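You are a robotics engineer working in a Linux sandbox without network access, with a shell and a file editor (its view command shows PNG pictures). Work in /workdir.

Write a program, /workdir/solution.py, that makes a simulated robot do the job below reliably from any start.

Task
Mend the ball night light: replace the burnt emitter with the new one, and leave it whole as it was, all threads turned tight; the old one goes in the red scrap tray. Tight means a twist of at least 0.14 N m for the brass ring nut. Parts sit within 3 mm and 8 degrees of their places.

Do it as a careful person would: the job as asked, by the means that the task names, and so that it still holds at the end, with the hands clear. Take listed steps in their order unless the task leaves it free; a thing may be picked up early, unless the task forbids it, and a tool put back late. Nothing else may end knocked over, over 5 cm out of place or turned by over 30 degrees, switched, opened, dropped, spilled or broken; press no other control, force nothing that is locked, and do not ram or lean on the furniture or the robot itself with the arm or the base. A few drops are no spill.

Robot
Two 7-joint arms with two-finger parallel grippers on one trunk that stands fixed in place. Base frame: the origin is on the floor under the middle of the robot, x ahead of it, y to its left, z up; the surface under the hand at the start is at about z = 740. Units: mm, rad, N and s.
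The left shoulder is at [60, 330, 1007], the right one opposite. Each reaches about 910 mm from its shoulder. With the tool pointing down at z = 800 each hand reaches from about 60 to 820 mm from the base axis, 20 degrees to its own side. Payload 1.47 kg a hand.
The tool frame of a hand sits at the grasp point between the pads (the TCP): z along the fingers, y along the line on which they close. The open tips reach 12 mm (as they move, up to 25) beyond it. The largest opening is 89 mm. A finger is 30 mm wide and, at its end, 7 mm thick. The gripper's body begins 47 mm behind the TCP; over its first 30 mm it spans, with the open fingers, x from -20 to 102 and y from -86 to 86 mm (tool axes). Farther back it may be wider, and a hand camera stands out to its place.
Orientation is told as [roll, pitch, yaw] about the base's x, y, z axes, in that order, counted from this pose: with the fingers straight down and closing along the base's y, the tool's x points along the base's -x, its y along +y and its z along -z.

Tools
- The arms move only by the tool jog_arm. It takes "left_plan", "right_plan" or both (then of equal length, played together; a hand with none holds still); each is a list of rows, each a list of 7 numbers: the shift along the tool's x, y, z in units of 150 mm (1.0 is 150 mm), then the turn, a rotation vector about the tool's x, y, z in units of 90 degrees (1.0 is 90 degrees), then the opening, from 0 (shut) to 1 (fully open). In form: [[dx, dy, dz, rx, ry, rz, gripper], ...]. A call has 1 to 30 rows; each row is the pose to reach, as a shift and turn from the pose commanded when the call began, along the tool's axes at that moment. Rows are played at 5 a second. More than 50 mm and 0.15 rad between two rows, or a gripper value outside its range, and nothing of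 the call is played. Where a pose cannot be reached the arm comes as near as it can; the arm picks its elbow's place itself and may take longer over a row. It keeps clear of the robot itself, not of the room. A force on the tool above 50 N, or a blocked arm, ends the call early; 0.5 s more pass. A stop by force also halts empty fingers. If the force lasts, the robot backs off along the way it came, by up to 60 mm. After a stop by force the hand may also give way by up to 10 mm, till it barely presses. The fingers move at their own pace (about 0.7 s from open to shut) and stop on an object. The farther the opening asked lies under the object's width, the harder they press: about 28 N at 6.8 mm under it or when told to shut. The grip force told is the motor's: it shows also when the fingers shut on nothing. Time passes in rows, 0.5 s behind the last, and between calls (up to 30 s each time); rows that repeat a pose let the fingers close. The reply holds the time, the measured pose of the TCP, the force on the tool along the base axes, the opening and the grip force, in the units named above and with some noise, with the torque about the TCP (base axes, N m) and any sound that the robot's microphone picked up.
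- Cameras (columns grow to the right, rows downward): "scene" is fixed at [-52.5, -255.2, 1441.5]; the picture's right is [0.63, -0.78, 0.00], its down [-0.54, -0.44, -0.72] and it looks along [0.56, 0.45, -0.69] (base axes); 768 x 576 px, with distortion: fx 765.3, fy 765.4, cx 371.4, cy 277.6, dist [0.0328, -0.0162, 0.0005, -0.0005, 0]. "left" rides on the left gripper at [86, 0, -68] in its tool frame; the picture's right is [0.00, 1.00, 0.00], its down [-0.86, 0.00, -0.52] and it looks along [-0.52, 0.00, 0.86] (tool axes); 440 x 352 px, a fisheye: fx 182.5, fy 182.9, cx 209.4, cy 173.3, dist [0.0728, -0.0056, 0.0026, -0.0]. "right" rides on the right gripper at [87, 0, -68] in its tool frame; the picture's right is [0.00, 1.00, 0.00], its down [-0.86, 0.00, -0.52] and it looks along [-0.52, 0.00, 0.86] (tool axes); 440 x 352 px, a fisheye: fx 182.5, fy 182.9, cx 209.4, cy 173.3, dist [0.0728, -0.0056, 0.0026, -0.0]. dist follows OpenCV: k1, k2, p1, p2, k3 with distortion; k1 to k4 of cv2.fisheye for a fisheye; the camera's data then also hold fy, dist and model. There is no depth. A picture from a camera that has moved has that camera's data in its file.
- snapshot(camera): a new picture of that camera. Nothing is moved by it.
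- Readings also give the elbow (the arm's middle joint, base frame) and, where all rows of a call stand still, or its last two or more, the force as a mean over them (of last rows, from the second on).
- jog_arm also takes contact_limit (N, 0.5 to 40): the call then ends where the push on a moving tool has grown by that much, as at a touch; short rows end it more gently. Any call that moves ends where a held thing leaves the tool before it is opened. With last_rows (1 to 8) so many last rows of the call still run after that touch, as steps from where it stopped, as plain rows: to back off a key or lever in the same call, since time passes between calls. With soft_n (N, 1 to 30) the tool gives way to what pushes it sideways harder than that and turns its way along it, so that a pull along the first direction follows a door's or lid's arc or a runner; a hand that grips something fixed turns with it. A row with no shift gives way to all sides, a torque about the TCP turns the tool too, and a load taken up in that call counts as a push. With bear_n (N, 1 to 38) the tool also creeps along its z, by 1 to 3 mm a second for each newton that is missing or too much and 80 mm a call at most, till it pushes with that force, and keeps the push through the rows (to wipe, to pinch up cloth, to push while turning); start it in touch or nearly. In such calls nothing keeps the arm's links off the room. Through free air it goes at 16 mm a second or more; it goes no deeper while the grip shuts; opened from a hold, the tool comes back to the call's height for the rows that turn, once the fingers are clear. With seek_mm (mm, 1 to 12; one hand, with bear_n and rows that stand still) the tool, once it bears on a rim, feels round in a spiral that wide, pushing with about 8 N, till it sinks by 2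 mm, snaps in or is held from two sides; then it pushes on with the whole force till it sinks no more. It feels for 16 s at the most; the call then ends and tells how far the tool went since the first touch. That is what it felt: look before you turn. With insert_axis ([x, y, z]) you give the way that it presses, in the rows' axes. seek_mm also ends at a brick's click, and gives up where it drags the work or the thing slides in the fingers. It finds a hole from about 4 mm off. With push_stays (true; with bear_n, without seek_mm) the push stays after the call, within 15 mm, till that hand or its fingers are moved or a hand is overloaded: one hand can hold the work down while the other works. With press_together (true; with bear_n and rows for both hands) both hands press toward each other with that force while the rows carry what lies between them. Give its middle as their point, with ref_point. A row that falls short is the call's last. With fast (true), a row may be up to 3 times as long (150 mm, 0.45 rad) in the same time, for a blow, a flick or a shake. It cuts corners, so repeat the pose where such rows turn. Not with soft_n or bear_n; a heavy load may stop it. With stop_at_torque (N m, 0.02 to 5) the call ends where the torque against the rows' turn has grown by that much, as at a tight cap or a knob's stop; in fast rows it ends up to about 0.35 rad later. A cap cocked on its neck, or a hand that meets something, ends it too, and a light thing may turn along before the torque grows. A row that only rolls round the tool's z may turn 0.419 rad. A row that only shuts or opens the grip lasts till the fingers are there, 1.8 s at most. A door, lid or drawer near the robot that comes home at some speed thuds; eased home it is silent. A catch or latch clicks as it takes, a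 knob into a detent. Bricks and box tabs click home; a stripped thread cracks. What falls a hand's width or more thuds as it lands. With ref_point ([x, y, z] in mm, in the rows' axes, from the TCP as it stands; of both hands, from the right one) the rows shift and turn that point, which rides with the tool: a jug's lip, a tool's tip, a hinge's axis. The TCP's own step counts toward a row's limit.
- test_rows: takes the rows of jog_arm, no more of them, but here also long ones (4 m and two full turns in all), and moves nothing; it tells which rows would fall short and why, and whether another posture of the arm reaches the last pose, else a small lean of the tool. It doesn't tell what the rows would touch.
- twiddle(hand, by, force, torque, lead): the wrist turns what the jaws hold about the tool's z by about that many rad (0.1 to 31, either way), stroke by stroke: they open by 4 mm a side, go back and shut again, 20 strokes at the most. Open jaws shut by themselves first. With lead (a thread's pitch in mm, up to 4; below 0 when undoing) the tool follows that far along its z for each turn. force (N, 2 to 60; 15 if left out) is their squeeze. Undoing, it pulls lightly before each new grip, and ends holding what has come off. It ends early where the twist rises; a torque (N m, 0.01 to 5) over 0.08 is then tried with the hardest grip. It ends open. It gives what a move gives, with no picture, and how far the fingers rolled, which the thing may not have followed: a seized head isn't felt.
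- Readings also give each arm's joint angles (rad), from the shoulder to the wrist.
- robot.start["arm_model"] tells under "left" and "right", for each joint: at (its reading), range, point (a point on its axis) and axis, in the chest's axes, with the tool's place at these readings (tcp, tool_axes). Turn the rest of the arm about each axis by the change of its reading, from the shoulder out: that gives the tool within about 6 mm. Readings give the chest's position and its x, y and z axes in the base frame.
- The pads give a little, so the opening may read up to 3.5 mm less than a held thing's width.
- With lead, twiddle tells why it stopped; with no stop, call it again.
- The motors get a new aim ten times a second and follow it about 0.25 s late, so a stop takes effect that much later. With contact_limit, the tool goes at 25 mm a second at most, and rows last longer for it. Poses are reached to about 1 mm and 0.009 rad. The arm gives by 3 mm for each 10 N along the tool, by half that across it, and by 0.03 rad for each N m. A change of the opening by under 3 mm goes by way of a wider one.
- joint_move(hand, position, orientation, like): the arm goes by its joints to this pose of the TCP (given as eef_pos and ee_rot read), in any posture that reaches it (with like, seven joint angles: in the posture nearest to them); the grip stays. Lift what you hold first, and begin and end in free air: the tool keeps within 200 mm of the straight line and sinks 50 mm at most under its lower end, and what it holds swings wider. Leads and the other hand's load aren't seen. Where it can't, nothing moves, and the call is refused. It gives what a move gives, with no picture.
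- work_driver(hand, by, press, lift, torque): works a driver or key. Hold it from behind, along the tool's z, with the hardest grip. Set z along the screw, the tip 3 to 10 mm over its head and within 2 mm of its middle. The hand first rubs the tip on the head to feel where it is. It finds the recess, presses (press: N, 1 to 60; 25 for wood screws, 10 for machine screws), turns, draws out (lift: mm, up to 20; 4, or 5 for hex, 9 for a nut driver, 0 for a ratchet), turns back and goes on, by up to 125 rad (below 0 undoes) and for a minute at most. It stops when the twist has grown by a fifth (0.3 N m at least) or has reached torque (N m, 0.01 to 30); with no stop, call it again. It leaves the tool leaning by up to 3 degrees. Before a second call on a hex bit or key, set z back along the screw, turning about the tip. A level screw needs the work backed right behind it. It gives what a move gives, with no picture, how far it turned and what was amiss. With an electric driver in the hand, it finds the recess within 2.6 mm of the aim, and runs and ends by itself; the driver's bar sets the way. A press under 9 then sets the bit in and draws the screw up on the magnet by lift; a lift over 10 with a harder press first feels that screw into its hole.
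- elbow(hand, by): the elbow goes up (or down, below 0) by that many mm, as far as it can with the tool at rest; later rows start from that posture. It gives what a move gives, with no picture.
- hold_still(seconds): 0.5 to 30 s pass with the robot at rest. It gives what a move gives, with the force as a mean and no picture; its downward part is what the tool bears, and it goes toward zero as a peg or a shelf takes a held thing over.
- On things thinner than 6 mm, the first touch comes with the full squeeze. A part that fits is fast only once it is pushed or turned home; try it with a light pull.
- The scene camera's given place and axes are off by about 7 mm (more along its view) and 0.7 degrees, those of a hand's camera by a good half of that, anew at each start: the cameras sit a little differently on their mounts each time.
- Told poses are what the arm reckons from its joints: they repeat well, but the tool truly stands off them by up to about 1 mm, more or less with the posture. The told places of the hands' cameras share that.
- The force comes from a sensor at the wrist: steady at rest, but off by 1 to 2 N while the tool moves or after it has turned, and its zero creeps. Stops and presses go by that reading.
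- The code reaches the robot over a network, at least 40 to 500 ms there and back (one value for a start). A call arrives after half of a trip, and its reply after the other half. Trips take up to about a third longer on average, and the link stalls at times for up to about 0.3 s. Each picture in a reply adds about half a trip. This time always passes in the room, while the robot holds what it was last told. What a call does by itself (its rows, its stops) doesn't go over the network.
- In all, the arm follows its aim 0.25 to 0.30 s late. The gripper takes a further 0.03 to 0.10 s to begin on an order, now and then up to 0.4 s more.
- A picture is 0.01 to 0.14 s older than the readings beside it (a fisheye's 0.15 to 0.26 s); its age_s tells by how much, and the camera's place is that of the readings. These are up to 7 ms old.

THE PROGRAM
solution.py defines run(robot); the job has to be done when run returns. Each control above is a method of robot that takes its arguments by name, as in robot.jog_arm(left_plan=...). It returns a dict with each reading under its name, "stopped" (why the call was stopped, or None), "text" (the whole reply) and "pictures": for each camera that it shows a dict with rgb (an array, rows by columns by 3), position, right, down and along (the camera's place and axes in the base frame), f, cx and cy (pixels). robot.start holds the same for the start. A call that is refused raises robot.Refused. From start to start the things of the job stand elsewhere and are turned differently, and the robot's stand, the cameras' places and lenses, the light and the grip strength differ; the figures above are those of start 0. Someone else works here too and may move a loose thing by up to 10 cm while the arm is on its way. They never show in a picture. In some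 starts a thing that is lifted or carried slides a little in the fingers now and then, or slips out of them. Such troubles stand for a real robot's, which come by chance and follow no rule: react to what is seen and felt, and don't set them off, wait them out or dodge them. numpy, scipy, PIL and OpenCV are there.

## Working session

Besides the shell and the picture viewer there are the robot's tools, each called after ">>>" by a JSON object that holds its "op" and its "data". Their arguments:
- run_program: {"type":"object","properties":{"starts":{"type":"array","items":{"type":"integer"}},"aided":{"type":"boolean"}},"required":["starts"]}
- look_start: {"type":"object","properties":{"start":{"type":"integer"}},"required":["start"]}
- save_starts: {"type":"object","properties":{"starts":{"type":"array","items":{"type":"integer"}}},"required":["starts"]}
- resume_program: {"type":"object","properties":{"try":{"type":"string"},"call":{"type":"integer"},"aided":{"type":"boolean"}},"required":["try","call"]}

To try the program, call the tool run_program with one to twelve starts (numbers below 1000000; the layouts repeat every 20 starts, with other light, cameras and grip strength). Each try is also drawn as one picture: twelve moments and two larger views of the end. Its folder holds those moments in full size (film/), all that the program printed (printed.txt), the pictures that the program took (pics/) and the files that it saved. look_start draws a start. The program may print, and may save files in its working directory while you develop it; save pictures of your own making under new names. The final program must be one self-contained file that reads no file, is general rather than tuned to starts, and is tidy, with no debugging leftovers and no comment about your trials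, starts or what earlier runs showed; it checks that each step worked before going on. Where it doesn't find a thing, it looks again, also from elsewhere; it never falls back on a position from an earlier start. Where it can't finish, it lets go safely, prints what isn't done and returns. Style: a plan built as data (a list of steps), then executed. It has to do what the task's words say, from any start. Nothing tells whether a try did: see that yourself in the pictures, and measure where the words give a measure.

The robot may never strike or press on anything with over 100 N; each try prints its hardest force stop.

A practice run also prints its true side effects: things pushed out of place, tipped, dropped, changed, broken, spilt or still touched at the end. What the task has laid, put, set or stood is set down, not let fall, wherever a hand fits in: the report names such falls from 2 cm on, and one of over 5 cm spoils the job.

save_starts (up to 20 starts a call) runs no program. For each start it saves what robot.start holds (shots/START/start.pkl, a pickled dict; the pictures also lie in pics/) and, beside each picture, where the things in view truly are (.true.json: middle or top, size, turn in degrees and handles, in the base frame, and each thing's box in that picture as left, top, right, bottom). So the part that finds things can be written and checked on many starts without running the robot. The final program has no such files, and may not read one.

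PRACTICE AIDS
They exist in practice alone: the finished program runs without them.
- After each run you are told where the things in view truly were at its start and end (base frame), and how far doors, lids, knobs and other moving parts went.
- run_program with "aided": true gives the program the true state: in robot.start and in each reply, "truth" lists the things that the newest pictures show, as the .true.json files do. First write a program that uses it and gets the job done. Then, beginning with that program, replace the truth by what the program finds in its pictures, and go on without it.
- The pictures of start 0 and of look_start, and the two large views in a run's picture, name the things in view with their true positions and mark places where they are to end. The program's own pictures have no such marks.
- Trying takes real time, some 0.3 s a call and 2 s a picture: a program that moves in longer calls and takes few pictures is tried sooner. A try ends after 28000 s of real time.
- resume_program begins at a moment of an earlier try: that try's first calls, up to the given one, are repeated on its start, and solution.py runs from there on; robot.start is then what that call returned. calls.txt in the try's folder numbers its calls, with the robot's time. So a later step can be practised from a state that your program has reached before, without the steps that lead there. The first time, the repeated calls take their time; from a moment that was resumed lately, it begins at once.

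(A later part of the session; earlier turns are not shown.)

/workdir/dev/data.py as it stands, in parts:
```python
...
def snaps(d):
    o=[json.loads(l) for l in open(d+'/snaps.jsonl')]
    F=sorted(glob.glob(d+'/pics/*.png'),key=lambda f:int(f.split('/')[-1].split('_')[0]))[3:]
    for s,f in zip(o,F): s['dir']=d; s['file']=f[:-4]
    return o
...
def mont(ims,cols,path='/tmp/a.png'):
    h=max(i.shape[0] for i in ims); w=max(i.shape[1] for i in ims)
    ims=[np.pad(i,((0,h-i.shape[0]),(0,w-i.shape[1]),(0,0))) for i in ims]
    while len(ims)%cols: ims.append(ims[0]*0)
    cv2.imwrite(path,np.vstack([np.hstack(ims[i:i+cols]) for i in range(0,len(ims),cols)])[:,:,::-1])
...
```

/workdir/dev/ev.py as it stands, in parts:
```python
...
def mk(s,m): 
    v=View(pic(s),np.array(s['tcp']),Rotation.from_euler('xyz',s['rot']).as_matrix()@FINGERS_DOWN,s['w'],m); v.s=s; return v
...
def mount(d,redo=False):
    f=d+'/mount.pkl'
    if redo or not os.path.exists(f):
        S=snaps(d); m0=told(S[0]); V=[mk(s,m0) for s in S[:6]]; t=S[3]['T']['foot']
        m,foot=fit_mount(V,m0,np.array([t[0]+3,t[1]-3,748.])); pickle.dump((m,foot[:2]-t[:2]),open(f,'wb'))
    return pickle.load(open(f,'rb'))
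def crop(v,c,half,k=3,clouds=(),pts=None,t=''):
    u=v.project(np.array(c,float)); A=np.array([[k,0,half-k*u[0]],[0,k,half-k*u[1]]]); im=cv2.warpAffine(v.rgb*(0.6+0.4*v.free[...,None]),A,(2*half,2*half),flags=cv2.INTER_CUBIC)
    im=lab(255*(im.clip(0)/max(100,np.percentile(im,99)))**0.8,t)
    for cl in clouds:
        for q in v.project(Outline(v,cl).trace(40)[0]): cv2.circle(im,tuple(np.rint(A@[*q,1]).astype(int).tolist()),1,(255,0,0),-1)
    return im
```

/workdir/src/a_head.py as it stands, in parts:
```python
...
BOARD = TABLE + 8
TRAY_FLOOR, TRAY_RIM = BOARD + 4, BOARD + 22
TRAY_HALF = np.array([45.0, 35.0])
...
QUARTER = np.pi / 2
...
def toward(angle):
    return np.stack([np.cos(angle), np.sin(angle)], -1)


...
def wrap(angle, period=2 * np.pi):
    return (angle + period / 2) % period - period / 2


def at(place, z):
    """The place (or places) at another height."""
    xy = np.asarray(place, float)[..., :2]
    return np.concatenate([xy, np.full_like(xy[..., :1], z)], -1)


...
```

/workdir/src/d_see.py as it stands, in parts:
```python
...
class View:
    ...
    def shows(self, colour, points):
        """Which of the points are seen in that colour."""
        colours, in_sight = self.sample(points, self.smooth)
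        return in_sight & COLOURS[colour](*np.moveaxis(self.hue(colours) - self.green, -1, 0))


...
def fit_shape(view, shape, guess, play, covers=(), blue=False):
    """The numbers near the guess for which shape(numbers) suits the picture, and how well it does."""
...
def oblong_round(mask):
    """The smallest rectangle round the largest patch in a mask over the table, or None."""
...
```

```bash
cd /workdir && cat src/d_see.py src/y_log.py
```

```text
# ---------------------------------------------------------------------------- seeing

# Tests on log R/G and log B/G, counted from the board's green; that cancels light and colour cast.
COLOURS = {
    "green": lambda r, b: (r < 0.2) & (abs(b) < 0.2),
    "blue": lambda r, b: (r < 0.55) & (b > 0.32),
    "red": lambda r, b: (r > 0.9) & (b > -0.3),
    "yellow": lambda r, b: (r > 0.25) & (b < -0.38),
    "grey": lambda r, b: (r > 0.1) & (r < 0.6) & (abs(b + 0.13 * r - 0.22) < 0.12),
}


class View:
    """A picture from a hand's fisheye camera.

    The mount says how the camera sits on the hand: its offset from the TCP and its small turn
    against the told axes, both in camera axes, and the relative error of its focal length.
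    """

    def __init__(self, picture, tcp, hand_axes, opening, mount):
        self.picture, self.tcp = picture, tcp
        self.rgb = picture["rgb"].astype(np.float32)
        self.told_axes = Rotation.from_matrix([picture[k] for k in ("right", "down", "along")]).as_matrix()
        self.centre = np.array([picture["cx"], picture["cy"]])
        self.lens = [*picture["dist"][::-1], 1]
        self.set_mount(mount)
        self.smooth = cv2.GaussianBlur(self.rgb, None, 0.9)
        hues = self.hue(self.smooth[::3, ::3]).reshape(-1, 2)
        greens = hues[(hues[:, 0] < -0.14) & (hues[:, 1] < -0.07)]
        self.green = np.median(greens, axis=0) if len(greens) > 100 else np.float32([-0.32, -0.22])
        self.free = np.zeros(self.rgb.shape[:2], np.uint8)
        cv2.circle(self.free, self.centre.astype(int).tolist(), int(1.17 * picture["f"]), 1, -1)
        for x0, x1, y0, y1, z in hand_blocks(opening)[:-1]:
            block = np.mgrid[x0:x1:3j, y0:y1:3j, -50:z:3j].reshape(3, -1).T
            for side in (1, -1):
                pixels = self.project(tcp + block * [1, side, 1] @ hand_axes.T)
                cv2.fillConvexPoly(self.free, cv2.convexHull(pixels.astype(np.int32)), 0)

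    def set_mount(self, mount):
        self.origin = self.tcp + mount[:3] @ self.told_axes
        self.axes = Rotation.from_rotvec(mount[3:6]).as_matrix() @ self.told_axes
        self.focal = (1 + mount[6]) * np.array([self.picture["f"], self.picture["fy"]])

    def project(self, points):
        local = (points - self.origin) @ self.axes.T
        off = np.linalg.norm(local[..., :2], axis=-1, keepdims=True) + 1e-9
        angle = np.arctan2(off, local[..., 2:])
        return self.centre + self.focal * local[..., :2] * angle * np.polyval(self.lens, angle ** 2) / off

    def rays(self, pixels):
        plane = (pixels - self.centre) / self.focal
        angle = off = np.linalg.norm(plane, axis=-1, keepdims=True) + 1e-9
        for _ in range(6):
            angle = off / np.polyval(self.lens, angle ** 2)
        return np.hstack([plane * np.sin(angle) / off, np.cos(angle)]) @ self.axes

    def sample(self, points, image=None):
        """The colours at an array of points, and which of them are in sight past the hand."""
        shape = points.shape[:-1]
        pixels = self.project(points).astype(np.float32).reshape(shape[0], -1, 2)
        colours = cv2.remap(self.rgb if image is None else image, pixels, None, cv2.INTER_CUBIC).clip(0)
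        return colours.reshape(*shape, 3), cv2.remap(self.free, pixels, None, cv2.INTER_NEAREST).reshape(shape) > 0

    @staticmethod
    def hue(colours):
        return np.log((colours[..., ::2] + 2) / (colours[..., 1:2] + 2))

    def shows(self, colour, points):
        """Which of the points are seen in that colour."""
        colours, in_sight = self.sample(points, self.smooth)
        return in_sight & COLOURS[colour](*np.moveaxis(self.hue(colours) - self.green, -1, 0))


class Outline:
    """The outline that a convex cloud of points shows in a view, in a plane across the line of sight."""

    def __init__(self, view, cloud):
        self.view, self.middle = view, cloud.mean(axis=0)
        self.range = np.linalg.norm(self.middle - view.origin)
        self.pixel = self.range / view.focal[0]
        self.sight = unit(self.middle - view.origin)
        across = unit(np.cross(view.axes[1], self.sight))
        self.plane = np.array([across, np.cross(self.sight, across)])
        self.hull = cv2.convexHull(self.pierce(cloud - view.origin).astype(np.float32), returnPoints=False)
        self.corners = self.pierce(cloud[self.hull[:, 0]] - view.origin)

    def pierce(self, rays):
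        return self.range * (rays @ self.plane.T) / (rays @ self.sight).clip(1e-6)[:, None]

    def outside(self, rays):
        """By how many mm each ray passes outside."""
        normals = circle(120).T
        return (self.pierce(rays) @ normals - (self.corners @ normals).max(axis=0)).max(axis=1)

    def trace(self, count=60):
        """Points spread evenly along it, with the directions along it and outward."""
        loop = np.vstack([self.corners, self.corners[:1]])
        run = np.r_[0, np.cumsum(np.linalg.norm(np.diff(loop, axis=0), axis=1))]
        points = np.column_stack([np.interp(np.arange(count) * run[-1] / count, run, c) for c in loop.T])
        along = unit(np.roll(points, -1, axis=0) - np.roll(points, 1, axis=0))
        return self.middle + points @ self.plane, along @ self.plane, along[:, ::-1] * [1, -1] @ self.plane


@dataclass
class Edges:
    """Where an outline was found in a picture."""
    pixels: np.ndarray
    strength: np.ndarray
    match: float        # share of the visible outline that lies on a clear edge


ANY_CONTRAST = np.array([[0.25, 0.5, 0.25], [2, -2, 0], [0, -1.5, 1.5]])
BLUE_TO_GREEN = np.array([0.125, 1.75, -1.375])


def find_edges(view, cloud, play, covers=(), blue=False):
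    """Slide the cloud's outline by up to `play` mm onto the picture's edges; None if out of sight."""
    outline = Outline(view, cloud)
    points, along, outward = outline.trace()
    shown = view.sample(points)[1] & view.sample(points + 2 * outline.pixel * outward)[1]
    for cover in covers:
        shown &= Outline(view, cover).outside(points - view.origin) > 2
    if shown.mean() < 0.3:
        return None
    points, along, outward = points[shown], along[shown], outward[shown]
    fine = outline.pixel / 4
    half = int(play / fine) + 16
    offsets = np.arange(-half, half + 1) * fine
    strips = points[:, None] + outward[:, None] * offsets[:, None]
    colours = np.mean([view.sample(strips + k * outline.pixel * along[:, None])[0] for k in (-1.2, 0, 1.2)], axis=0)
    slope = 4 * gaussian_filter1d(np.sqrt(colours + 8), 2.5, axis=1, order=1)
    edge = (slope @ BLUE_TO_GREEN).clip(0) if blue else np.linalg.norm(slope @ ANY_CONTRAST.T, axis=2)
    each = np.arange(len(points))
    shifts = np.mgrid[-play:play:2 * fine, -play:play:2 * fine].reshape(2, -1).T
    shifts = shifts[np.linalg.norm(shifts, axis=1) <= play] @ outline.plane
    trials = np.rint(shifts @ outward.T / fine).astype(int) + half
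    best = trials[np.tanh(edge / 0.6)[each, trials].mean(axis=1).argmax()]
    peak = (edge * (abs(np.arange(len(offsets)) - best[:, None]) <= 7)).argmax(axis=1)
    clear = (abs(peak - best) <= 4) & (edge[each, peak] > 2.5 * np.median(edge[each, best + 15]))
    return Edges(view.project(strips[each, peak]), np.tanh(edge[each, peak] / 0.6), clear.mean())


def misfit(view, cloud, edges):
    """How far the edges lie off the cloud's outline, in weighted pixels."""
    outline = Outline(view, cloud)
    return edges.strength * outline.outside(view.rays(edges.pixels)) / outline.pixel


def fit_shape(view, shape, guess, play, covers=(), blue=False):
    """The numbers near the guess for which shape(numbers) suits the picture, and how well it does."""
    for reach in (play, min(play, 3)):
        edges = find_edges(view, shape(guess), reach, covers, blue)
        if edges is None:
            return guess, 0.0
        guess = guess + least_squares(lambda change: misfit(view, shape(guess + change), edges),
                                      np.zeros(len(guess)), loss="soft_l1", f_scale=0.4, max_nfev=15).x
    return guess, edges.match


def fit_place(view, part, guess, play, covers=()):
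    """Where an upright part stands near the guess, and how well its outline suits the picture."""
    cloud = part.points(guess[2] * UP)
    xy, match = fit_shape(view, lambda xy: cloud + at(xy, 0), guess[:2], play, covers, blue=part is FOOT)
    return at(xy, guess[2]), match


def lamp_covers(foot, parts):
    return [part.points(foot + part.seat * UP) for part in parts]


def fit_mount(views, told, foot):
    """The camera mount and the lamp's place with which all views of the whole lamp agree."""
    doubt = np.array([1, 1, 1.3, 0.0023, 0.0023, 0.0023, 0.0025])

    def clouds(state):
        return lamp_covers(at(state[7:], BOARD), (FOOT, BALL, NUT, REFLECTOR))

    def errors(state):
        solids = clouds(state)
        for view in views:
            view.set_mount(state)
        return np.concatenate([misfit(view, solids[k], edges) for view, k, edges in found]
                              + [(state[:7] - told) / doubt])

    best = np.r_[told, foot[:2]]
    for play in (14, 4, 2):
        solids = clouds(best)
        found = [(view, 0, find_edges(view, solids[0], play, solids[1:], blue=True)) for view in views]
        found += [(view, 1, find_edges(view, solids[1], play)) for view in views]
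        found = [entry for entry in found if entry[2] and entry[2].match > 0.25]
        if len(found) < len(views):
            raise Trouble("the lamp's outline does not show")
        best = least_squares(errors, best, loss="soft_l1", f_scale=0.4, x_scale=np.r_[doubt, 1, 1], max_nfev=12).x
        left_over = np.median(abs(errors(best)))
    if left_over > 0.5:
        raise Trouble("the views of the lamp do not agree")
    return best[:7], at(best[7:], BOARD)


CELL = 2.0
TABLE_GRID = np.mgrid[100:950:CELL, -450:550:CELL].transpose(1, 2, 0)


def disc(radius):
    """A filter that takes the mean over a disc of grid cells."""
    cells = cv2.getStructuringElement(cv2.MORPH_ELLIPSE, [2 * round(radius / CELL) + 1] * 2)
    return cells.astype(np.float32) / cells.sum()


@dataclass
class Oblong:
    """A rectangle on the level; its yaw is that of the long sides."""
    middle: np.ndarray
    yaw: float
    half: np.ndarray

    @property
    def sides(self):
        return toward(np.array([self.yaw, self.yaw + QUARTER]))

    def depth(self, places):
        """How far inside the places lie."""
        return (self.half - abs((np.asarray(places)[..., :2] - self.middle) @ self.sides.T)).min(axis=-1)

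    def border(self, count):
        spokes = circle(count)
        return self.middle + (self.half * spokes / abs(spokes).max(axis=1, keepdims=True)) @ self.sides


def oblong_round(mask):
    """The smallest rectangle round the largest patch in a mask over the table, or None."""
    mask = cv2.morphologyEx(mask.astype(np.uint8), cv2.MORPH_OPEN, np.ones((5, 5)))
    patches = cv2.findContours(mask.T.copy(), cv2.RETR_EXTERNAL, cv2.CHAIN_APPROX_SIMPLE)[0]
    if not patches:
        return None
    middle, size, angle = cv2.minAreaRect(max(patches, key=cv2.contourArea))
    return Oblong(TABLE_GRID[0, 0] + CELL * np.array(middle), np.radians(angle) + QUARTER * (size[1] > size[0]),
                  CELL * np.array([max(size), min(size)]) / 2)


def green_mask(views):
    return np.any([view.shows("green", at(TABLE_GRID, BOARD)) for view in views], axis=0)


def find_tray(view):
    """The scrap tray, or None where it is not in plain sight."""
    rough = oblong_round(view.shows("red", at(TABLE_GRID, TRAY_RIM - 4)))
    if rough is None or abs(rough.half - TRAY_HALF).max() > 12:
        return None
    spokes = toward(np.arange(0.5, 24) * np.pi / 12)
    rim = np.sign(spokes) * (TRAY_HALF - 5) + 5 * spokes

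    def shape(pose):
        corners = pose[:2] + rim @ toward(pose[2] + np.array([0, QUARTER]))
        return np.vstack([at(corners, BOARD + 2), at(corners, TRAY_RIM)])

    pose, match = fit_shape(view, shape, np.r_[rough.middle, rough.yaw], 8)
    return Oblong(pose[:2], pose[2], TRAY_HALF) if match > 0.5 else None


def find_spots(view, part, allowed):
    """Places within the allowed mask that show a round patch of the part's colour and size."""
    mask = view.shows(part.colour, at(TABLE_GRID, BOARD + np.mean(part.rings, axis=0)[1])).astype(np.float32)
    inner, outer = (cv2.filter2D(mask, -1, disc(part.radius + extra)) for extra in (0, 12))
    share = (part.radius / (part.radius + 12)) ** 2
    score = allowed * (inner - outer) / (1 - share)
    spots = []
    while score.max() > 0.25 and len(spots) < 6:
        spots.append(TABLE_GRID[np.unravel_index(score.argmax(), score.shape)])
        score[apart(TABLE_GRID, spots[-1]) < part.radius + 12] = 0
    return spots


def shows_dome(view, place):
    """Whether the yellow dome of a sound emitter is to be seen."""
    return view.shows("yellow", place + at(1.5 * circle(12), 12)).mean() > 0.6


def post_turn(view, foot):
    """The yaw of the square post's faces, as a phasor of four times that angle."""
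    patch = np.mgrid[-11:11.1:0.25, -11:11.1:0.25].transpose(1, 2, 0)
    light = np.sqrt(view.sample(foot + at(patch, FOOT.height - 2))[0][..., 2] + 8)
    slope_x, slope_y = np.gradient(cv2.GaussianBlur(light, None, 1.5))
    slope = (slope_x + 1j * slope_y)[apart(patch, (0, 0)) < 10]
    return np.sum(abs(slope) ** 2 * np.exp(4j * np.angle(slope))) / np.sum(abs(slope) ** 2)


def socket_turn(view, place):
    """The yaw of the four dots that mark an emitter's socket faces, as a phasor like the post's."""
    angles = np.arange(72) * 2 * np.pi / 72
    rings = place + at(np.linspace(7.3, 9.3, 5)[:, None, None] * toward(angles), 10)
    light = np.log(view.sample(rings)[0].mean(axis=(0, 2)) + 4)
    dips = (np.minimum(np.roll(light, 4), np.roll(light, -4)) - light).clip(0)
    return np.sum(dips ** 2 * np.exp(4j * angles)) / (np.sum(dips ** 2) + 0.02)




import json, traceback, time
class Spy:
    """dev only: logs every call"""
    def __init__(s, robot):
        s.r = robot; s.start = robot.start; s.Refused = robot.Refused; s.k = 0; s.T = {}; s.last = robot.start
        s.f = open('log.txt', 'w'); s.j = open('snaps.jsonl', 'w'); s.upd(robot.start); s.tag = ''; s.extra = {}
    def say(s, *a): print(*a, file=s.f, flush=True)
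    def upd(s, r):
        t = r.get('truth') or []
        if isinstance(t, dict): t = t.get('things', [])
        s.seen = {}
        for x in t:
            if 'centre' in x:
                n = x['name'].split()[-1] if 'emitter' not in x['name'] else x['name'].split()[0]
                v = [*x['centre'], x['yaw'], x['tilt'], x['foot_top_z'][0]]
                if s.T.get(n) != v and s.k: s.say('      T', n, *[int(q) for q in v])
                s.T[n] = v; s.seen[n] = v
    def __getattr__(s, f):
        def call(**kw):
            import sys
            fr = sys._getframe(1); st = []
            while fr and len(st) < 7 and fr.f_code.co_name != 'run': st.append(fr.f_code.co_name); fr = fr.f_back
            st = '/'.join(x for x in st[::-1] if x not in ('call', 'jog', 'execute', 'attempt'))
            try: r = getattr(s.r, f)(**kw)
            except Exception as e: s.k += 1; s.say(s.k, f, 'REFUSED', e); raise
            s.k += 1
            if f == 'snapshot':
                s.say(s.k, 'snap', s.tag, st); s.upd(r); n = kw['camera']
                print(json.dumps({'k': s.k, 'cam': n, 'tag': s.tag or st, 'tcp': list(s.last.get(n + '_eef_pos', [])), 'rot': list(s.last.get(n + '_ee_rot', [])), 'w': s.last.get(n + '_grip_width'), 'T': s.T, 'seen': list(s.seen), **s.extra}), file=s.j, flush=True); s.tag = ''
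            elif f != 'test_rows':
                n = kw.get('hand') or ('left' if 'left_plan' in kw else 'right'); s.last = r
                ex = [l[:110] for l in r['text'].split('\n') if l and not l.startswith(('left', 'right', 'chest', 'clock'))]
                o = {k: (round(v, 2) if isinstance(v, float) else v) for k, v in kw.items() if 'plan' not in k and k not in ('hand', 'position', 'orientation', 'like')}
                c = lambda v: ','.join('%g' % x for x in v)
                s.say(s.k, st, '' if f == 'jog_arm' else f, n[0], 't%g' % r['clock'], c(r[n + '_eef_pos']), 'r', c(r[n + '_ee_rot']), 'F', c(r[n + '_ft_force']), 'Tz', r[n + '_wrist_torque'][2], 'w', r[n + '_grip_width'], 'g', r[n + '_grasp_force'], 'j7 %.1f' % r[n + '_joint angles'][6], o or '', ex or '')
            else: s.say(s.k, 'test', r['text'][:200])
            return r
        return call
```

```bash
cd /workdir && cat dev/e30.py; cat dev/lg.sh; cat dev/data.py; cat dev/ev.py
```

```text
KEY = {FOOT: 'foot', BURNT: 'burnt', NEW: 'new', LENS: 'lens', REFLECTOR: 'reflector', NUT: 'nut', BALL: 'ball'}
def run(robot):
    S = Spy(robot)
    try: go(S)
    except Exception: S.say(traceback.format_exc()); print(traceback.format_exc()[-200:]); S.snapshot(camera='left'); S.snapshot(camera='scene')
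def go(S):
    L, R = Arm(S, 'left'), Arm(S, 'right'); T = S.T
    def snap(tag): S.tag = tag; S.snapshot(camera='left')
    def mv(p, z, wind=None, yaw=None, **kw): L.move(at(p, z), L.yaw_at(p, wind) if wind is not None else yaw, lean=(0, 0), **kw)
    def xy(p): return np.array(T[KEY[p]][:2], float)
    def over(p, z, wind, off, tag):
        y = L.yaw_at(p, wind); mv(p + off * toward(y), z, yaw=y, opening=89, rest=1); snap(tag)
    R.raise_forearm(0.8); S.say('elbow', S.start['right_elbow'], R.read('elbow'))
    b = np.array(T['board'][:2]); f = xy(FOOT)
    mv(b + [-60, -130], 980, 1.0, rest=1); snap('s0')
    mv(b + [-30, 90], 980, 0.8, rest=1); snap('s1'); f = xy(FOOT)
    over(f, 900, 0.9, 60, 'c0'); f = xy(FOOT)
    for i, w in enumerate([1.0, 3.0, 5.0]): mv(f, 875, w, rest=1); snap('c%d' % (i + 1))
    mv(f, 875, 1.3)
    a = np.radians(T['board'][3] + 90); ex, ey = toward(a), toward(a + QUARTER)
    G = np.array([b + i * ex + j * ey for i in range(-80, 81, 10) for j in range(-240, 241, 10)])
    taken = []
    def spot():
        ok = (apart(G, xy(FOOT)) > 118) & (apart(G, xy(NEW)) > 80) & (apart(G, T['tray'][:2]) > 110) & (apart(G, b + 47 * ex + 171 * ey) > 50) & (apart(G, L.shoulder) > 300) & (apart(G, L.shoulder) < 650)
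        for q in taken: ok &= apart(G, q) > 75
        q = G[ok][apart(G[ok], f).argmin()]; taken.append(q); return q
    fitted = {BURNT, LENS, REFLECTOR, NUT, BALL}
    def top(): return max([792] + [BOARD + p.seat + p.height for p in fitted])
    held = [None]
    def pick(p, on, wind=1.3, yaw=None):
        n = KEY[p] + ('_lamp' if on else '_board')
        L.move(at(L.aim, max(L.aim[2], top() + 35))); q = xy(FOOT if on else p)
        mv(q, top() + 35, wind, yaw, opening=p.width + 20, rest=1); snap(n + '_hover')
        if KEY[p] not in S.seen: S.snapshot(camera='scene')
        q2 = xy(FOOT if on else p)
        if apart(q, q2) > 3: S.say('MOVED'); mv(q2, top() + 35, wind, yaw, rest=1); snap(n + '_hover')
        z = BOARD + p.seat if on else max(740, T[KEY[p]][5])
        mv(q2, z + p.hold, step=15, rest=1); L.jog(opening=p.width - 8); snap(n + '_grip'); held[0] = p; fitted.discard(p)
    def lift(p):
        L.move(L.aim + 10 * UP, step=3); L.move(at(L.aim, top() + 8 + p.hold), step=15, rest=1); snap(KEY[p] + '_lift')
    def put(p, q, z, wind=1.3, yaw=None):
        mv(q, L.aim[2], wind, yaw, rest=1); snap(KEY[p] + '_carry')
        mv(q, z + p.hold + 12, step=10, rest=1); snap(KEY[p] + '_low')
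        L.jog(at(L.aim, z + p.hold - 4), step=1.5, contact_limit=2)
    def release(p):
        L.jog(opening=p.width + 18); snap(KEY[p] + '_rel'); held[0] = None; L.move(at(L.aim, top() + 35), lean=(0, 0), step=20, rest=1); snap(KEY[p] + '_left')
    for p in (BALL, NUT, REFLECTOR, LENS, BURNT):
        pick(p, True, 1.2)
        if p is NUT:
            y0 = L.yaw
            for k in range(5):
                if k: L.jog(opening=62); L.jog(L.aim + 0.5 * UP, yaw=y0 + 3.9); L.move(yaw=y0); L.jog(opening=44)
                L.jog(L.aim - 0.5 * UP)
                for j in range(2): L.jog(L.aim + 2.05 * 1.5 / 6.283 * UP, L.yaw + 2.05)
                snap('undo')
        lift(p)
        if p is BURNT: put(p, np.array(T['tray'][:2]), 752)
        else: put(p, spot(), BOARD)
        release(p)
    f = xy(FOOT)
    mv(f, 830, 1.3, opening=89)
    for i, (w, off) in enumerate([(1.0, 35), (1.0, 80), (2.6, 80), (2.6, 35), (4.2, 60)]): over(f, 808, w, off, 'post%d' % i)
    for i, (w, off) in enumerate([(4.2, 70), (2.6, 80), (1.0, 80), (1.0, 45)]): over(xy(NEW), 808, w, off, 'new%d' % i)
    pick(NEW, False, 1.7); y0 = L.yaw; ey = np.radians(T['new'][3]); lift(NEW)
    y = y0 + np.radians(T['foot'][3]) - ey; y = L.yaw_at(f, 1.7) + wrap(y - L.yaw_at(f, 1.7), QUARTER)
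    put(NEW, xy(FOOT), 786, None, y); snap('new_touch')
    L.jog(rest=9, bear_n=10); snap('new_bear')
    if L.position[2] > 817: L.jog(rest=9, bear_n=10, seek_mm=3); snap('new_seek')
    fitted.add(NEW); release(NEW)
    for p in (LENS, REFLECTOR, NUT, BALL):
        over(xy(p), top() + 35, 1.3, 60, KEY[p] + '_over')
        pick(p, False); lift(p); put(p, xy(FOOT), BOARD + p.seat + (3 if p is NUT else 0))
        if p is NUT:
            L.jog(rest=7, bear_n=3); snap('nut_bear'); y0 = L.yaw
            for k in range(7):
                L.jog(opening=62); snap('do'); L.move(yaw=y0 + 4); L.jog(opening=44)
                if any(L.jog(L.aim - 2 * 1.5 / 6.283 * UP, yaw=L.yaw - 2, turn=0.14 if k < 4 else 0.07, stop_at_torque=0.1) for j in range(2)): break
            for k in range(8):
                L.jog(yaw=L.yaw - 0.06, rest=2)
                if abs(L.read('wrist_torque')[2]) > 0.21: break
        if p is BALL: snap('ball_touch'); L.jog(rest=9, bear_n=7); snap('ball_bear')
        fitted.add(p); release(p)
    L.move(L.aim + 60 * UP); snap('end'); print('done')
#!/bin/bash
# compact log view: truth changes, stops, guards
grep -E "^      T|snap|\['|\{|MOVED|elbow|#" $1/log.txt | sed -E "s/ (go|run)\/[a-z_\/]*snap//; s/ r -?[0-9.,-]+ F/ F/; s/ j7 [-0-9.]+//; s/stopped: stopped in row [0-9]+ \(left hand\): //; s/^      T/ T/; s/stopped in row [0-9]+ .left hand.: (the )?//; s/force on the tool changed by as much as was asked.*/TOUCH/; s/; the commanded.*//" | awk '/ snap /{s=$1" "$3; next} /^ T/{if(s){printf "\n%s:",s; s=""}; printf "%s;",substr($0,3); next} {printf "\n%s",substr($0,1,190)}'
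echo
import json,cv2,numpy as np,glob
def snaps(d):
    o=[json.loads(l) for l in open(d+'/snaps.jsonl')]
    F=sorted(glob.glob(d+'/pics/*.png'),key=lambda f:int(f.split('/')[-1].split('_')[0]))[3:]
    for s,f in zip(o,F): s['dir']=d; s['file']=f[:-4]
    return o
def pic(s):
    b=s['file']; p=json.load(open(b+'.json')); p['rgb']=cv2.imread(b+'.png')[:,:,::-1].copy(); return p
def mont(ims,cols,path='/tmp/a.png'):
    h=max(i.shape[0] for i in ims); w=max(i.shape[1] for i in ims)
    ims=[np.pad(i,((0,h-i.shape[0]),(0,w-i.shape[1]),(0,0))) for i in ims]
    while len(ims)%cols: ims.append(ims[0]*0)
    cv2.imwrite(path,np.vstack([np.hstack(ims[i:i+cols]) for i in range(0,len(ims),cols)])[:,:,::-1])
def lab(im,t):
    im=np.ascontiguousarray(np.clip(im,0,255).astype(np.uint8)); cv2.putText(im,t,(3,14),0,0.45,(255,255,0),1); return im
import sys,os,pickle,time; sys.path.insert(0,'/workdir/dev')
from data import *
exec(''.join(open(f).read() for f in sorted(glob.glob('/workdir/src/[a-x]_*.py'))))
np.set_printoptions(precision=2,suppress=True,linewidth=220)
PART={'foot':FOOT,'burnt':BURNT,'new':NEW,'lens':LENS,'reflector':REFLECTOR,'nut':NUT,'ball':BALL}
def mk(s,m): 
    v=View(pic(s),np.array(s['tcp']),Rotation.from_euler('xyz',s['rot']).as_matrix()@FINGERS_DOWN,s['w'],m); v.s=s; return v
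def told(s):
    p=pic(s); return np.r_[np.array([p['right'],p['down'],p['along']])@(np.array(p['position'])-s['tcp']),0,0,0,0]
def mount(d,redo=False):
    f=d+'/mount.pkl'
    if redo or not os.path.exists(f):
        S=snaps(d); m0=told(S[0]); V=[mk(s,m0) for s in S[:6]]; t=S[3]['T']['foot']
        m,foot=fit_mount(V,m0,np.array([t[0]+3,t[1]-3,748.])); pickle.dump((m,foot[:2]-t[:2]),open(f,'wb'))
    return pickle.load(open(f,'rb'))
def crop(v,c,half,k=3,clouds=(),pts=None,t=''):
    u=v.project(np.array(c,float)); A=np.array([[k,0,half-k*u[0]],[0,k,half-k*u[1]]]); im=cv2.warpAffine(v.rgb*(0.6+0.4*v.free[...,None]),A,(2*half,2*half),flags=cv2.INTER_CUBIC)
    im=lab(255*(im.clip(0)/max(100,np.percentile(im,99)))**0.8,t)
    for cl in clouds:
        for q in v.project(Outline(v,cl).trace(40)[0]): cv2.circle(im,tuple(np.rint(A@[*q,1]).astype(int).tolist()),1,(255,0,0),-1)
    return im
```

View /workdir/start0/pics/000_scene.png

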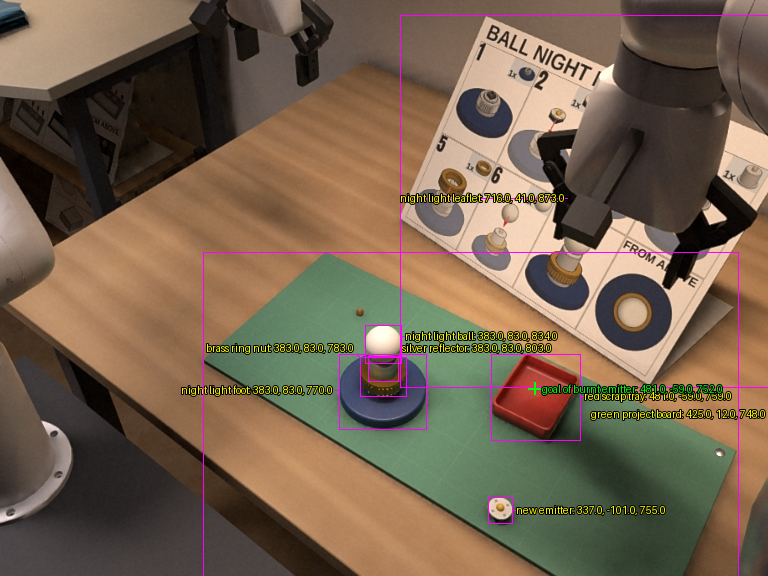

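```bash
cd /workdir && cat dev/t6.py; cat dev/t5.py; cat shots/0/pics/*scene.true.json | head -80; dev/lg.sh runs/018_start21 | head -150
```

```text
from ev import *
from collections import defaultdict
R=defaultdict(list); ims=[]; ORD=['burnt','lens','reflector','nut','ball']
for d in sorted(glob.glob('runs/018*')):
    m,off=mount(d); S=snaps(d); T=S[1]['T']; V=[mk(s,m) for s in S[:2]]; B=oblong_round(green_mask(V))
    R['board'].append([*(B.middle-T['board'][:2]),np.degrees(wrap(B.yaw-np.radians(T['board'][3]),np.pi)),*B.half])
    for v in V:
        t=find_tray(v); R['tray'+v.s['tag']].append([*(t.middle-T['tray'][:2]),np.degrees(wrap(t.yaw-np.radians(T['tray'][3]),np.pi))] if t else [np.nan]*3)
        for n in('foot','new'):
            sp=find_spots(v,PART[n],B.depth(TABLE_GRID)>(0 if n=='foot' else -70)); e=[apart(q,T[n]) for q in sp]; R[n+v.s['tag']].append([np.argmin(e),min(e),len(e)] if e else [np.nan]*3)
    back=False
    for s in S:
        tag=s['tag']; n=tag.split('_')[0]; T=s['T']; f=np.r_[T['foot'][:2]+off,748]
        if tag[:4]=='post':
            back=True; v=mk(s,m); z=post_turn(v,f); R[tag].append([np.degrees(wrap(np.angle(z)/4-np.radians(T['foot'][3]),QUARTER)),abs(z)])
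            p,q=fit_place(v,FOOT,f+[2,2,0],6); e=p-f; a=s['rot'][2]; R['foot@post'].append([e[:2]@toward(a),e[:2]@toward(a+QUARTER),q])
        if tag[:-1]=='new' or tag=='new_board_hover':
            v=mk(s,m); p,q=fit_place(v,NEW,np.r_[T['new'][:2],T['new'][5]],5); z=socket_turn(v,p); R[tag].append([np.degrees(wrap(np.angle(z)/4-np.radians(T['new'][3]),QUARTER)),abs(z),shows_dome(v,p)])
        if tag.endswith('lamp_hover') or (back and tag.endswith('carry')):
            v=mk(s,m); k=ORD.index(n.replace('new','burnt'))+(not back); cov=lamp_covers(f,[PART[x] for x in ORD[:k]])+([PART[n].points(v.tcp-PART[n].hold*UP)] if back else [])
            p,q=fit_place(v,FOOT,f+[2,2,0],6,cov); e=p-f; a=s['rot'][2]; R['foot@'+(tag if back else 'hover')].append([e[:2]@toward(a),e[:2]@toward(a+QUARTER),q])
        if (back and tag.endswith('_left') and apart(T[n],f)<4) or tag.endswith('lamp_hover'):
            v=mk(s,m); P=PART[n]; k=ORD.index(n.replace('new','burnt')); p,q=fit_place(v,P,f+P.seat*UP,4,lamp_covers(f,[REFLECTOR]) if n=='nut' else []); e=p-f; a=s['rot'][2]; R[n+'@lamp'].append([e[:2]@toward(a),e[:2]@toward(a+QUARTER),q])
            if d[-2:] in('21','28','34') and (back or n=='burnt'): ims.append(crop(v,p+P.height/2*UP,100,2.5,[P.points(p)],t=f'{tag} {q:.2f}'))
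        if tag=='burnt_carry':
            v=mk(s,m); t=find_tray(v); R['tray@carry'].append([*(t.middle-T['tray'][:2]),np.degrees(wrap(t.yaw-np.radians(T['tray'][3]),np.pi))] if t else [np.nan]*3)
for k,r in R.items(): r=np.array(r,float); print(k,len(r),'nan',np.isnan(r[:,0]).sum(),'mean',np.nanmean(r,0),'min',np.nanmin(r,0),'max',np.nanmax(r,0))
mont(ims,8)
from ev import *
D={}
for d in sorted(glob.glob('runs/018*')):
    m,off=mount(d)
    for s in snaps(d):
        n=s['tag'].split('_')[0]
        if n in PART and n in s['seen'] and s['tag'].endswith(('_over','board_hover')): D.setdefault(n,{}).setdefault(d,[]).append((mk(s,m),np.r_[s['T'][n][:2]+off,748]))
for n,f,x in [('reflector',lambda x:((x[0],0),(x[0],2),(x[1],x[2])),[19,16,28]),('nut',lambda x:((x[0],x[1]),(x[0],x[2])),[25,1,16]),('lens',lambda x:((x[0],x[1]),(x[0],x[2])),[11,0,9]),('ball',lambda x:tuple((x[0]*np.cos(a),x[1]+x[0]*np.sin(a)) for a in np.linspace(-1.25,1.57,24)),[20,19])]:
    x=np.array(x,float)
    for it in range(3):
        P=Part('x',f(x),0,0); O=[(v,g,find_edges(v,P.points(g),3)) for L in D[n].values() for v,g in L]
        x=least_squares(lambda x:np.concatenate([misfit(v,Part('x',f(x),0,0).points(g),e) for v,g,e in O]),x,loss='soft_l1',f_scale=.5,max_nfev=10).x
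    print(n,x,np.array([e.match for _,_,e in O]))
ims=[]
for d in sorted(glob.glob('runs/018*')):
    if d[-2:] not in('21','28','30','34','36'): continue
    S=snaps(d)
    for s in S[:2]:
        v=mk(s,told(s)); G=at(np.mgrid[850:150:-2,450:-350:-2].transpose(1,2,0),748); c,ok=v.sample(G); ims.append(lab(c*(0.3+0.7*ok[...,None]),d[-2:]))
mont(ims,4)
{"time_s": 0.0, "things": [{"name": "night light foot", "centre": [383.0, 83.0, 770.0], "size": [100.0, 100.0, 44.0], "yaw": -41.0, "tilt": 0, "foot_top_z": [748.0, 792.0], "box": [339, 354, 426, 429]}, {"name": "silver reflector", "centre": [383.0, 83.0, 803.0], "size": [39.0, 39.0, 38.0], "yaw": -41.0, "tilt": 0, "foot_top_z": [784.0, 822.0], "box": [368, 356, 398, 381]}, {"name": "new emitter", "centre": [337.0, -101.0, 755.0], "size": [24.0, 24.0, 15.0], "yaw": 61.0, "tilt": 0, "foot_top_z": [748.0, 763.0], "box": [488, 497, 512, 523]}, {"name": "brass ring nut", "centre": [383.0, 83.0, 783.0], "size": [52.0, 52.0, 16.0], "yaw": -41.0, "tilt": 0, "foot_top_z": [775.0, 791.0], "box": [360, 357, 406, 396]}, {"name": "night light ball", "centre": [383.0, 83.0, 834.0], "size": [40.0, 40.0, 39.0], "yaw": -41.0, "tilt": 0, "foot_top_z": [814.0, 853.0], "box": [365, 325, 401, 363]}, {"name": "red scrap tray", "top": [481.0, -59.0, 752.0], "size": [80.0, 60.0], "yaw": 5.0}, {"name": "red scrap tray", "centre": [481.0, -59.0, 759.0], "size": [90.0, 70.0, 22.0], "yaw": 5.0, "tilt": 0, "foot_top_z": [748.0, 770.0], "box": [491, 354, 580, 440]}, {"name": "green project board", "centre": [425.0, 12.0, 748.0], "size": [560.0, 240.0, 16.0], "yaw": -87.0, "tilt": 0, "foot_top_z": [740.0, 756.0], "box": [203, 252, 738, 581]}, {"name": "night light leaflet", "centre": [716.0, 41.0, 873.0], "size": [420.0, 193.0, 265.0], "yaw": -99.0, "tilt":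 0, "foot_top_z": [740.0, 1005.0], "box": [400, 15, 775, 387]}]}
elbow [45.1, -353.9, 1303.0] [  43.1 -353.8 1303. ]
21 go/lift/move  l t33 349.8,53.1,851.2 F 0.3,-0.2,-0.2 Tz 0.0 w 39.2 g 13.0  ['heard: pop']
23 ball_lift: ball 350 53 850 -104 0 830;
25 ball_carry: ball 443 127 850 -83 0 830;
27 ball_low: ball 442 126 780 -83 0 760;
28 go/put  l t41.3 442.4,126.7,774.9 F 0.3,0,0.4 Tz -0.01 w 39.2 g 12.5 {'contact_limit': 2} ['TOUCH
30 ball_rel: ball 442 127 768 -83 0 748;
42 undo: reflector 349 53 803 -104 0 784; nut 350 53 784 125 0 776;
50 undo: nut 350 53 785 1 0 777;
58 undo: nut 350 53 786 -124 0 778;
66 undo: nut 350 53 787 111 0 779;
74 undo: nut 350 52 788 -14 0 780;
77 nut_lift: nut 350 53 839 -14 0 830;
80 nut_carry: nut 381 -61 838 110 0 830;
82 nut_low: nut 382 -61 768 110 0 760;
83 go/put  l t134.7 382,-61.3,773.2 F 0,0,0 Tz 0.03 w 51.5 g 16.3 {'contact_limit': 2} ['TOUCH
85 nut_rel: nut 381 -62 756 110 0 748;
96 reflector_lift: lens 350 53 802 -104 0 796; reflector 349 53 836 -104 0 817; burnt 350 53 793 -104 0 786;
98 reflector_carry: reflector 376 170 835 -81 0 816;
100 reflector_low: reflector 376 170 780 -81 0 761;
101 go/put  l t154.7 376.7,170.4,777.1 F -0.1,0,-0.2 Tz 0.0 w 31.7 g 16.0 {'contact_limit': 2} ['TOUCH
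103 reflector_rel: reflector 376 170 767 -81 0 748;
114 lens_lift: lens 349 52 814 -104 0 808;
116 lens_carry: lens 436 -116 814 -104 0 808;
118 lens_low: lens 437 -115 766 -104 0 760;
119 go/put  l t174 437.7,-115.3,776 F 0.4,0.3,0.2 Tz 0.0 w 22.0 g 16.7 {'contact_limit': 2} ['TOUCH
121 lens_rel: lens 437 -116 754 -104 0 748;
130 go/lift/move  l t185.1 349.9,53.1,824.1 F 0.2,0,-0.3 Tz -0.01 w 24.1 g 16.7  ['heard: pop']
132 burnt_lift: foot 349 53 770 -104 0 748; burnt 350 53 808 -104 0 800;
134 burnt_carry: burnt 507 -18 807 -92 0 800;
136 burnt_low: burnt 506 -19 772 -92 0 764;
137 go/put  l t193.1 507.2,-18.2,780.1 F -0.4,0,0.6 Tz 0.0 w 24.1 g 16.6 {'contact_limit': 2} ['TOUCH
139 burnt_rel: burnt 507 -19 759 -92 0 752;
166 new_board_grip: new 352 -175 756 156 1 748;
169 new_lift: new 352 -175 808 156 1 800;
171 new_carry: new 349 53 808 166 1 800;
173 new_low: new 349 53 806 166 1 798;
174 go/put  l t235.9 349.5,53.1,820.8 F 0.8,0.2,-0.5 Tz 0.01 w 23.8 g 16.2 {'contact_limit': 2} ['TOUCH
175 new_touch: new 349 53 800 166 1 792;
176 go  l t238.9 349.8,53.3,813.6 F -3.6,3,10.2 Tz 0.01 w 23.8 g 16.6 {'bear_n': 10} ['heard: snap']
177 new_bear: new 349 53 793 166 0 786;
189 lens_board_grip: lens 437 -116 755 -104 0 748;
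192 lens_lift: lens 437 -116 816 -104 0 809;
194 lens_carry: lens 349 53 816 -98 1 810;
196 lens_low: lens 350 53 815 -98 0 809;
197 go/put  l t261.1 348.6,52.8,821.4 F 0,0,0 Tz 0.01 w 22.0 g 16.5 {'contact_limit': 2} ['TOUCH
199 lens_rel: lens 349 53 802 -98 0 796;
212 reflector_lift: reflector 376 169 835 -81 0 816;
214 reflector_carry: reflector 348 52 835 -98 0 816;
216 reflector_low: reflector 348 53 815 -98 0 796;
217 go/put  l t281.3 349.9,53.5,815.1 F 0.4,-0.1,-0.5 Tz -0.01 w 31.7 g 14.9 {'contact_limit': 2} ['TOUCH
219 reflector_rel: reflector 349 53 803 -98 0 784;
229 nut_board_grip: nut 382 -62 756 110 0 748;
232 nut_lift: nut 381 -62 837 110 0 829;
234 nut_carry: nut 350 53 838 116 0 830;
236 nut_low: nut 349 53 798 116 0 789;
237 go/put  l t302.9 348.7,53.4,804.8 F 2.1,-0.9,-4.3 Tz 0.0 w 51.5 g 16.3 {'contact_limit': 2} ['TOUCH
238 go  l t305.2 349.1,53.1,804.7 F 0,0.2,0.2 Tz -0.02 w 51.5 g 16.9 {'bear_n': 3} 
239 nut_bear: foot 349 54 770 -104 0 748; new 349 54 793 166 0 786; nut 349 53 788 116 0 780;
244 go/<genexpr>  l t314.6 349.1,54.1,804 F 0.5,2.9,0.7 Tz 0.04 w 51.5 g 16.3 {'stop_at_torque': 0.1} 
245 go/<genexpr>  l t318.3 349.6,53.9,803.5 F 1.7,2.1,0.2 Tz 0.01 w 51.5 g 15.7 {'stop_at_torque': 0.1} 
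247 do: foot 349 53 770 -104 0 748; new 349 53 793 166 0 786; nut 349 53 787 -112 0 779;
250 go/<genexpr>  l t327.7 348.8,54,802.7 F -2.3,2.1,1.1 Tz 0.04 w 50.8 g 12.4 {'stop_at_torque': 0.1} 
251 go/<genexpr>  l t331.5 349,53.6,802.3 F 2.5,3,-0.2 Tz 0.01 w 50.4 g 11.3 {'stop_at_torque': 0.1} 
253 do: nut 349 53 786 16 0 778; tray 507 -19 759 89 0 748;
256 go/<genexpr>  l t340.3 349,54,802.2 F -1.8,1.8,1.2 Tz 0.03 w 51.8 g 16.5 {'stop_at_torque': 0.1} 
257 go/<genexpr>  l t344 350,53.8,801.8 F 2.1,2.3,-0.2 Tz 0.02 w 51.8 g 16.9 {'stop_at_torque': 0.1} 
259 do: nut 349 53 785 147 0 777;
262 go/<genexpr>  l t352.8 348.5,54.3,801.1 F -2,1.3,1.6 Tz 0.02 w 51.5 g 15.6 {'stop_at_torque': 0.1} 
263 go/<genexpr>  l t356.5 350.2,54,800.4 F 2.7,2.4,-0.1 Tz 0.02 w 51.5 g 15.6 {'stop_at_torque': 0.1} 
265 do: nut 349 53 784 -82 0 776; ball 442 126 768 -83 0 748;
268 go/<genexpr>  l t368.4 349.4,53.6,800.3 F -0.8,2.9,1.4 Tz 0.0 w 50.8 g 14.5 {'stop_at_torque': 0.1} 
269 go/<genexpr>  l t371.7 349.5,53.1,800.1 F 0.1,0.1,-0.2 Tz -0.07 w 50.4 g 12.2 {'stop_at_torque': 0.1} ['torque grew by the amount asked
275 nut_rel: nut 349 53 783 102 0 775;
285 ball_board_grip: ball 442 126 769 -83 1 749;
288 ball_lift: ball 443 127 851 -83 1 831;
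290 ball_carry: ball 349 54 851 -99 1 831;
292 ball_low: ball 350 53 848 -99 1 827;
293 go/put  l t398.1 349,52.8,839.5 F 0.8,-0.7,-1 Tz 0.01 w 39.2 g 12.4 {'contact_limit': 2} ['heard: snap', 'TOUCH
294 ball_touch: reflector 349 53 803 -99 0 784; ball 349 53 834 -99 1 814;
295 go  l t401 349.6,52.4,838.6 F -1.2,0.9,5.5 Tz 0.0 w 39.2 g 12.2 {'bear_n': 7} 
296 ball_bear: reflector 350 53 803 -98 0 784; ball 350 53 834 -99 0 814; board 404 11 748 -84 0 740;
```

```bash
cd /workdir && cat > dev/t7.py <<'EOF'
from ev import *
ims=[]
for d in sorted(glob.glob('runs/018*')):
    m,off=mount(d); S=snaps(d)
    for s in S:
        if s['tag'] in('s0','burnt_carry'):
            v=mk(s,m); T=s['T']['tray']
            rough = oblong_round(v.shows("red", at(TABLE_GRID, TRAY_RIM - 4)))
            spokes = toward(np.arange(0.5, 24) * np.pi / 12)
            rim = np.sign(spokes) * (TRAY_HALF - 5) + 5 * spokes
            def shape(pose):
                corners = pose[:2] + rim @ toward(pose[2] + np.array([0, QUARTER]))
                return np.vstack([at(corners, BOARD + 2), at(corners, TRAY_RIM)])
            if rough is None: print(d,s['tag'],'none'); continue
            pose, match = fit_shape(v, shape, np.r_[rough.middle, rough.yaw], 8)
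            print(d[-2:],s['tag'],rough.middle-T[:2],rough.half,round(np.degrees(wrap(rough.yaw-np.radians(T[3]),np.pi)),1),'|',pose[:2]-T[:2],round(np.degrees(wrap(pose[2]-np.radians(T[3]),np.pi)),1),round(match,2))
            if d[-2:] in ('21','23','26','28','29','30','33','34'): ims.append(crop(v,[*T[:2],760],150,3 if s['tag']=='s0' else 1.5,[shape(pose)],t=d[-2:]+s['tag']))
mont(ims,4)
EOF
python dev/t7.py
```

```text
21 s0 [-3. -2.] [44. 38.] 1.0 | [-1.03 -0.39] 6.2 0.29
21 burnt_carry [-2.  1.] [45. 35.] 1.0 | [1.01 1.31] -1.8 0.44
23 s0 [-2.  0.] [45.49 35.5 ] 0.7 | [ 0.89 -0.81] 4.8 0.45
23 burnt_carry [-6. -4.] [46.51 32.2 ] -6.4 | [2.56 1.29] -2.0 0.48
25 s0 [-1.46 -1.04] [45.12 35.58] 0.4 | [1.58 0.03] 4.7 0.42
25 burnt_carry [-1.51 -0.32] [45.51 36.62] -0.6 | [0.29 2.03] -0.2 0.41
26 s0 [-0.37  0.01] [44.94 34.76] -0.6 | [ 1.29 -0.64] -1.8 0.72
26 burnt_carry [-1.31 -1.8 ] [46.38 35.61] -1.0 | [ 0.3  -1.99] 0.3 0.49
27 s0 [-1.23 -0.4 ] [45.12 34.23] 0.5 | [ 0.7  -0.52] 0.6 0.73
27 burnt_carry [0. 0.] [46.49 35.73] -0.4 | [1.17 0.19] 0.7 0.67
28 s0 [-1.66 -0.25] [46.14 34.11] -1.4 | [-1.66 -0.25] -1.7 0.48
28 burnt_carry [-0.21 -1.92] [45.05 36.18] -1.3 | [ 0.01 -0.8 ] -1.7 0.66
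29 s0 [-1.04  0.74] [45.8  34.29] -0.5 | [0.09 0.27] 0.5 0.5
29 burnt_carry [-0.3  -0.78] [45.44 33.75] -1.0 | [ 0.02 -0.11] -0.1 0.59
30 s0 [-2.07  1.72] [44.09 36.07] 0.2 | [-1.29  1.1 ] -4.1 0.43
30 burnt_carry [-11.87  -5.05] [37.16 35.23] -0.0 | [-18.62  -7.55] -1.6 0.35
31 s0 [-2. -1.] [43. 34.] 0.0 | [-1.39 -0.1 ] 2.2 0.53
31 burnt_carry [0. 0.] [44. 34.] 0.0 | [ 4.36 -0.68] -0.5 0.22
33 s0 [-2. -1.] [44. 34.] -1.0 | [-2. -1.] -1.8 0.52
33 burnt_carry [-4.  0.] [44. 35.] -1.0 | [-0.03 -0.81] -0.3 0.67
34 s0 [-2. -1.] [44.55 37.48] 1.0 | [-2. -1.] 2.6 0.25
34 burnt_carry [-2.5 -2.5] [45.25 33.23] 1.0 | [0.8  1.89] 1.6 0.19
36 s0 [-2.21 -0.65] [45.72 34.01] -0.7 | [ 1.23 -3.34] 0.5 0.52
36 burnt_carry [-1.24 -0.98] [45.05 36.36] -0.0 | [-0.77 -0.52] -0.1 0.55
```

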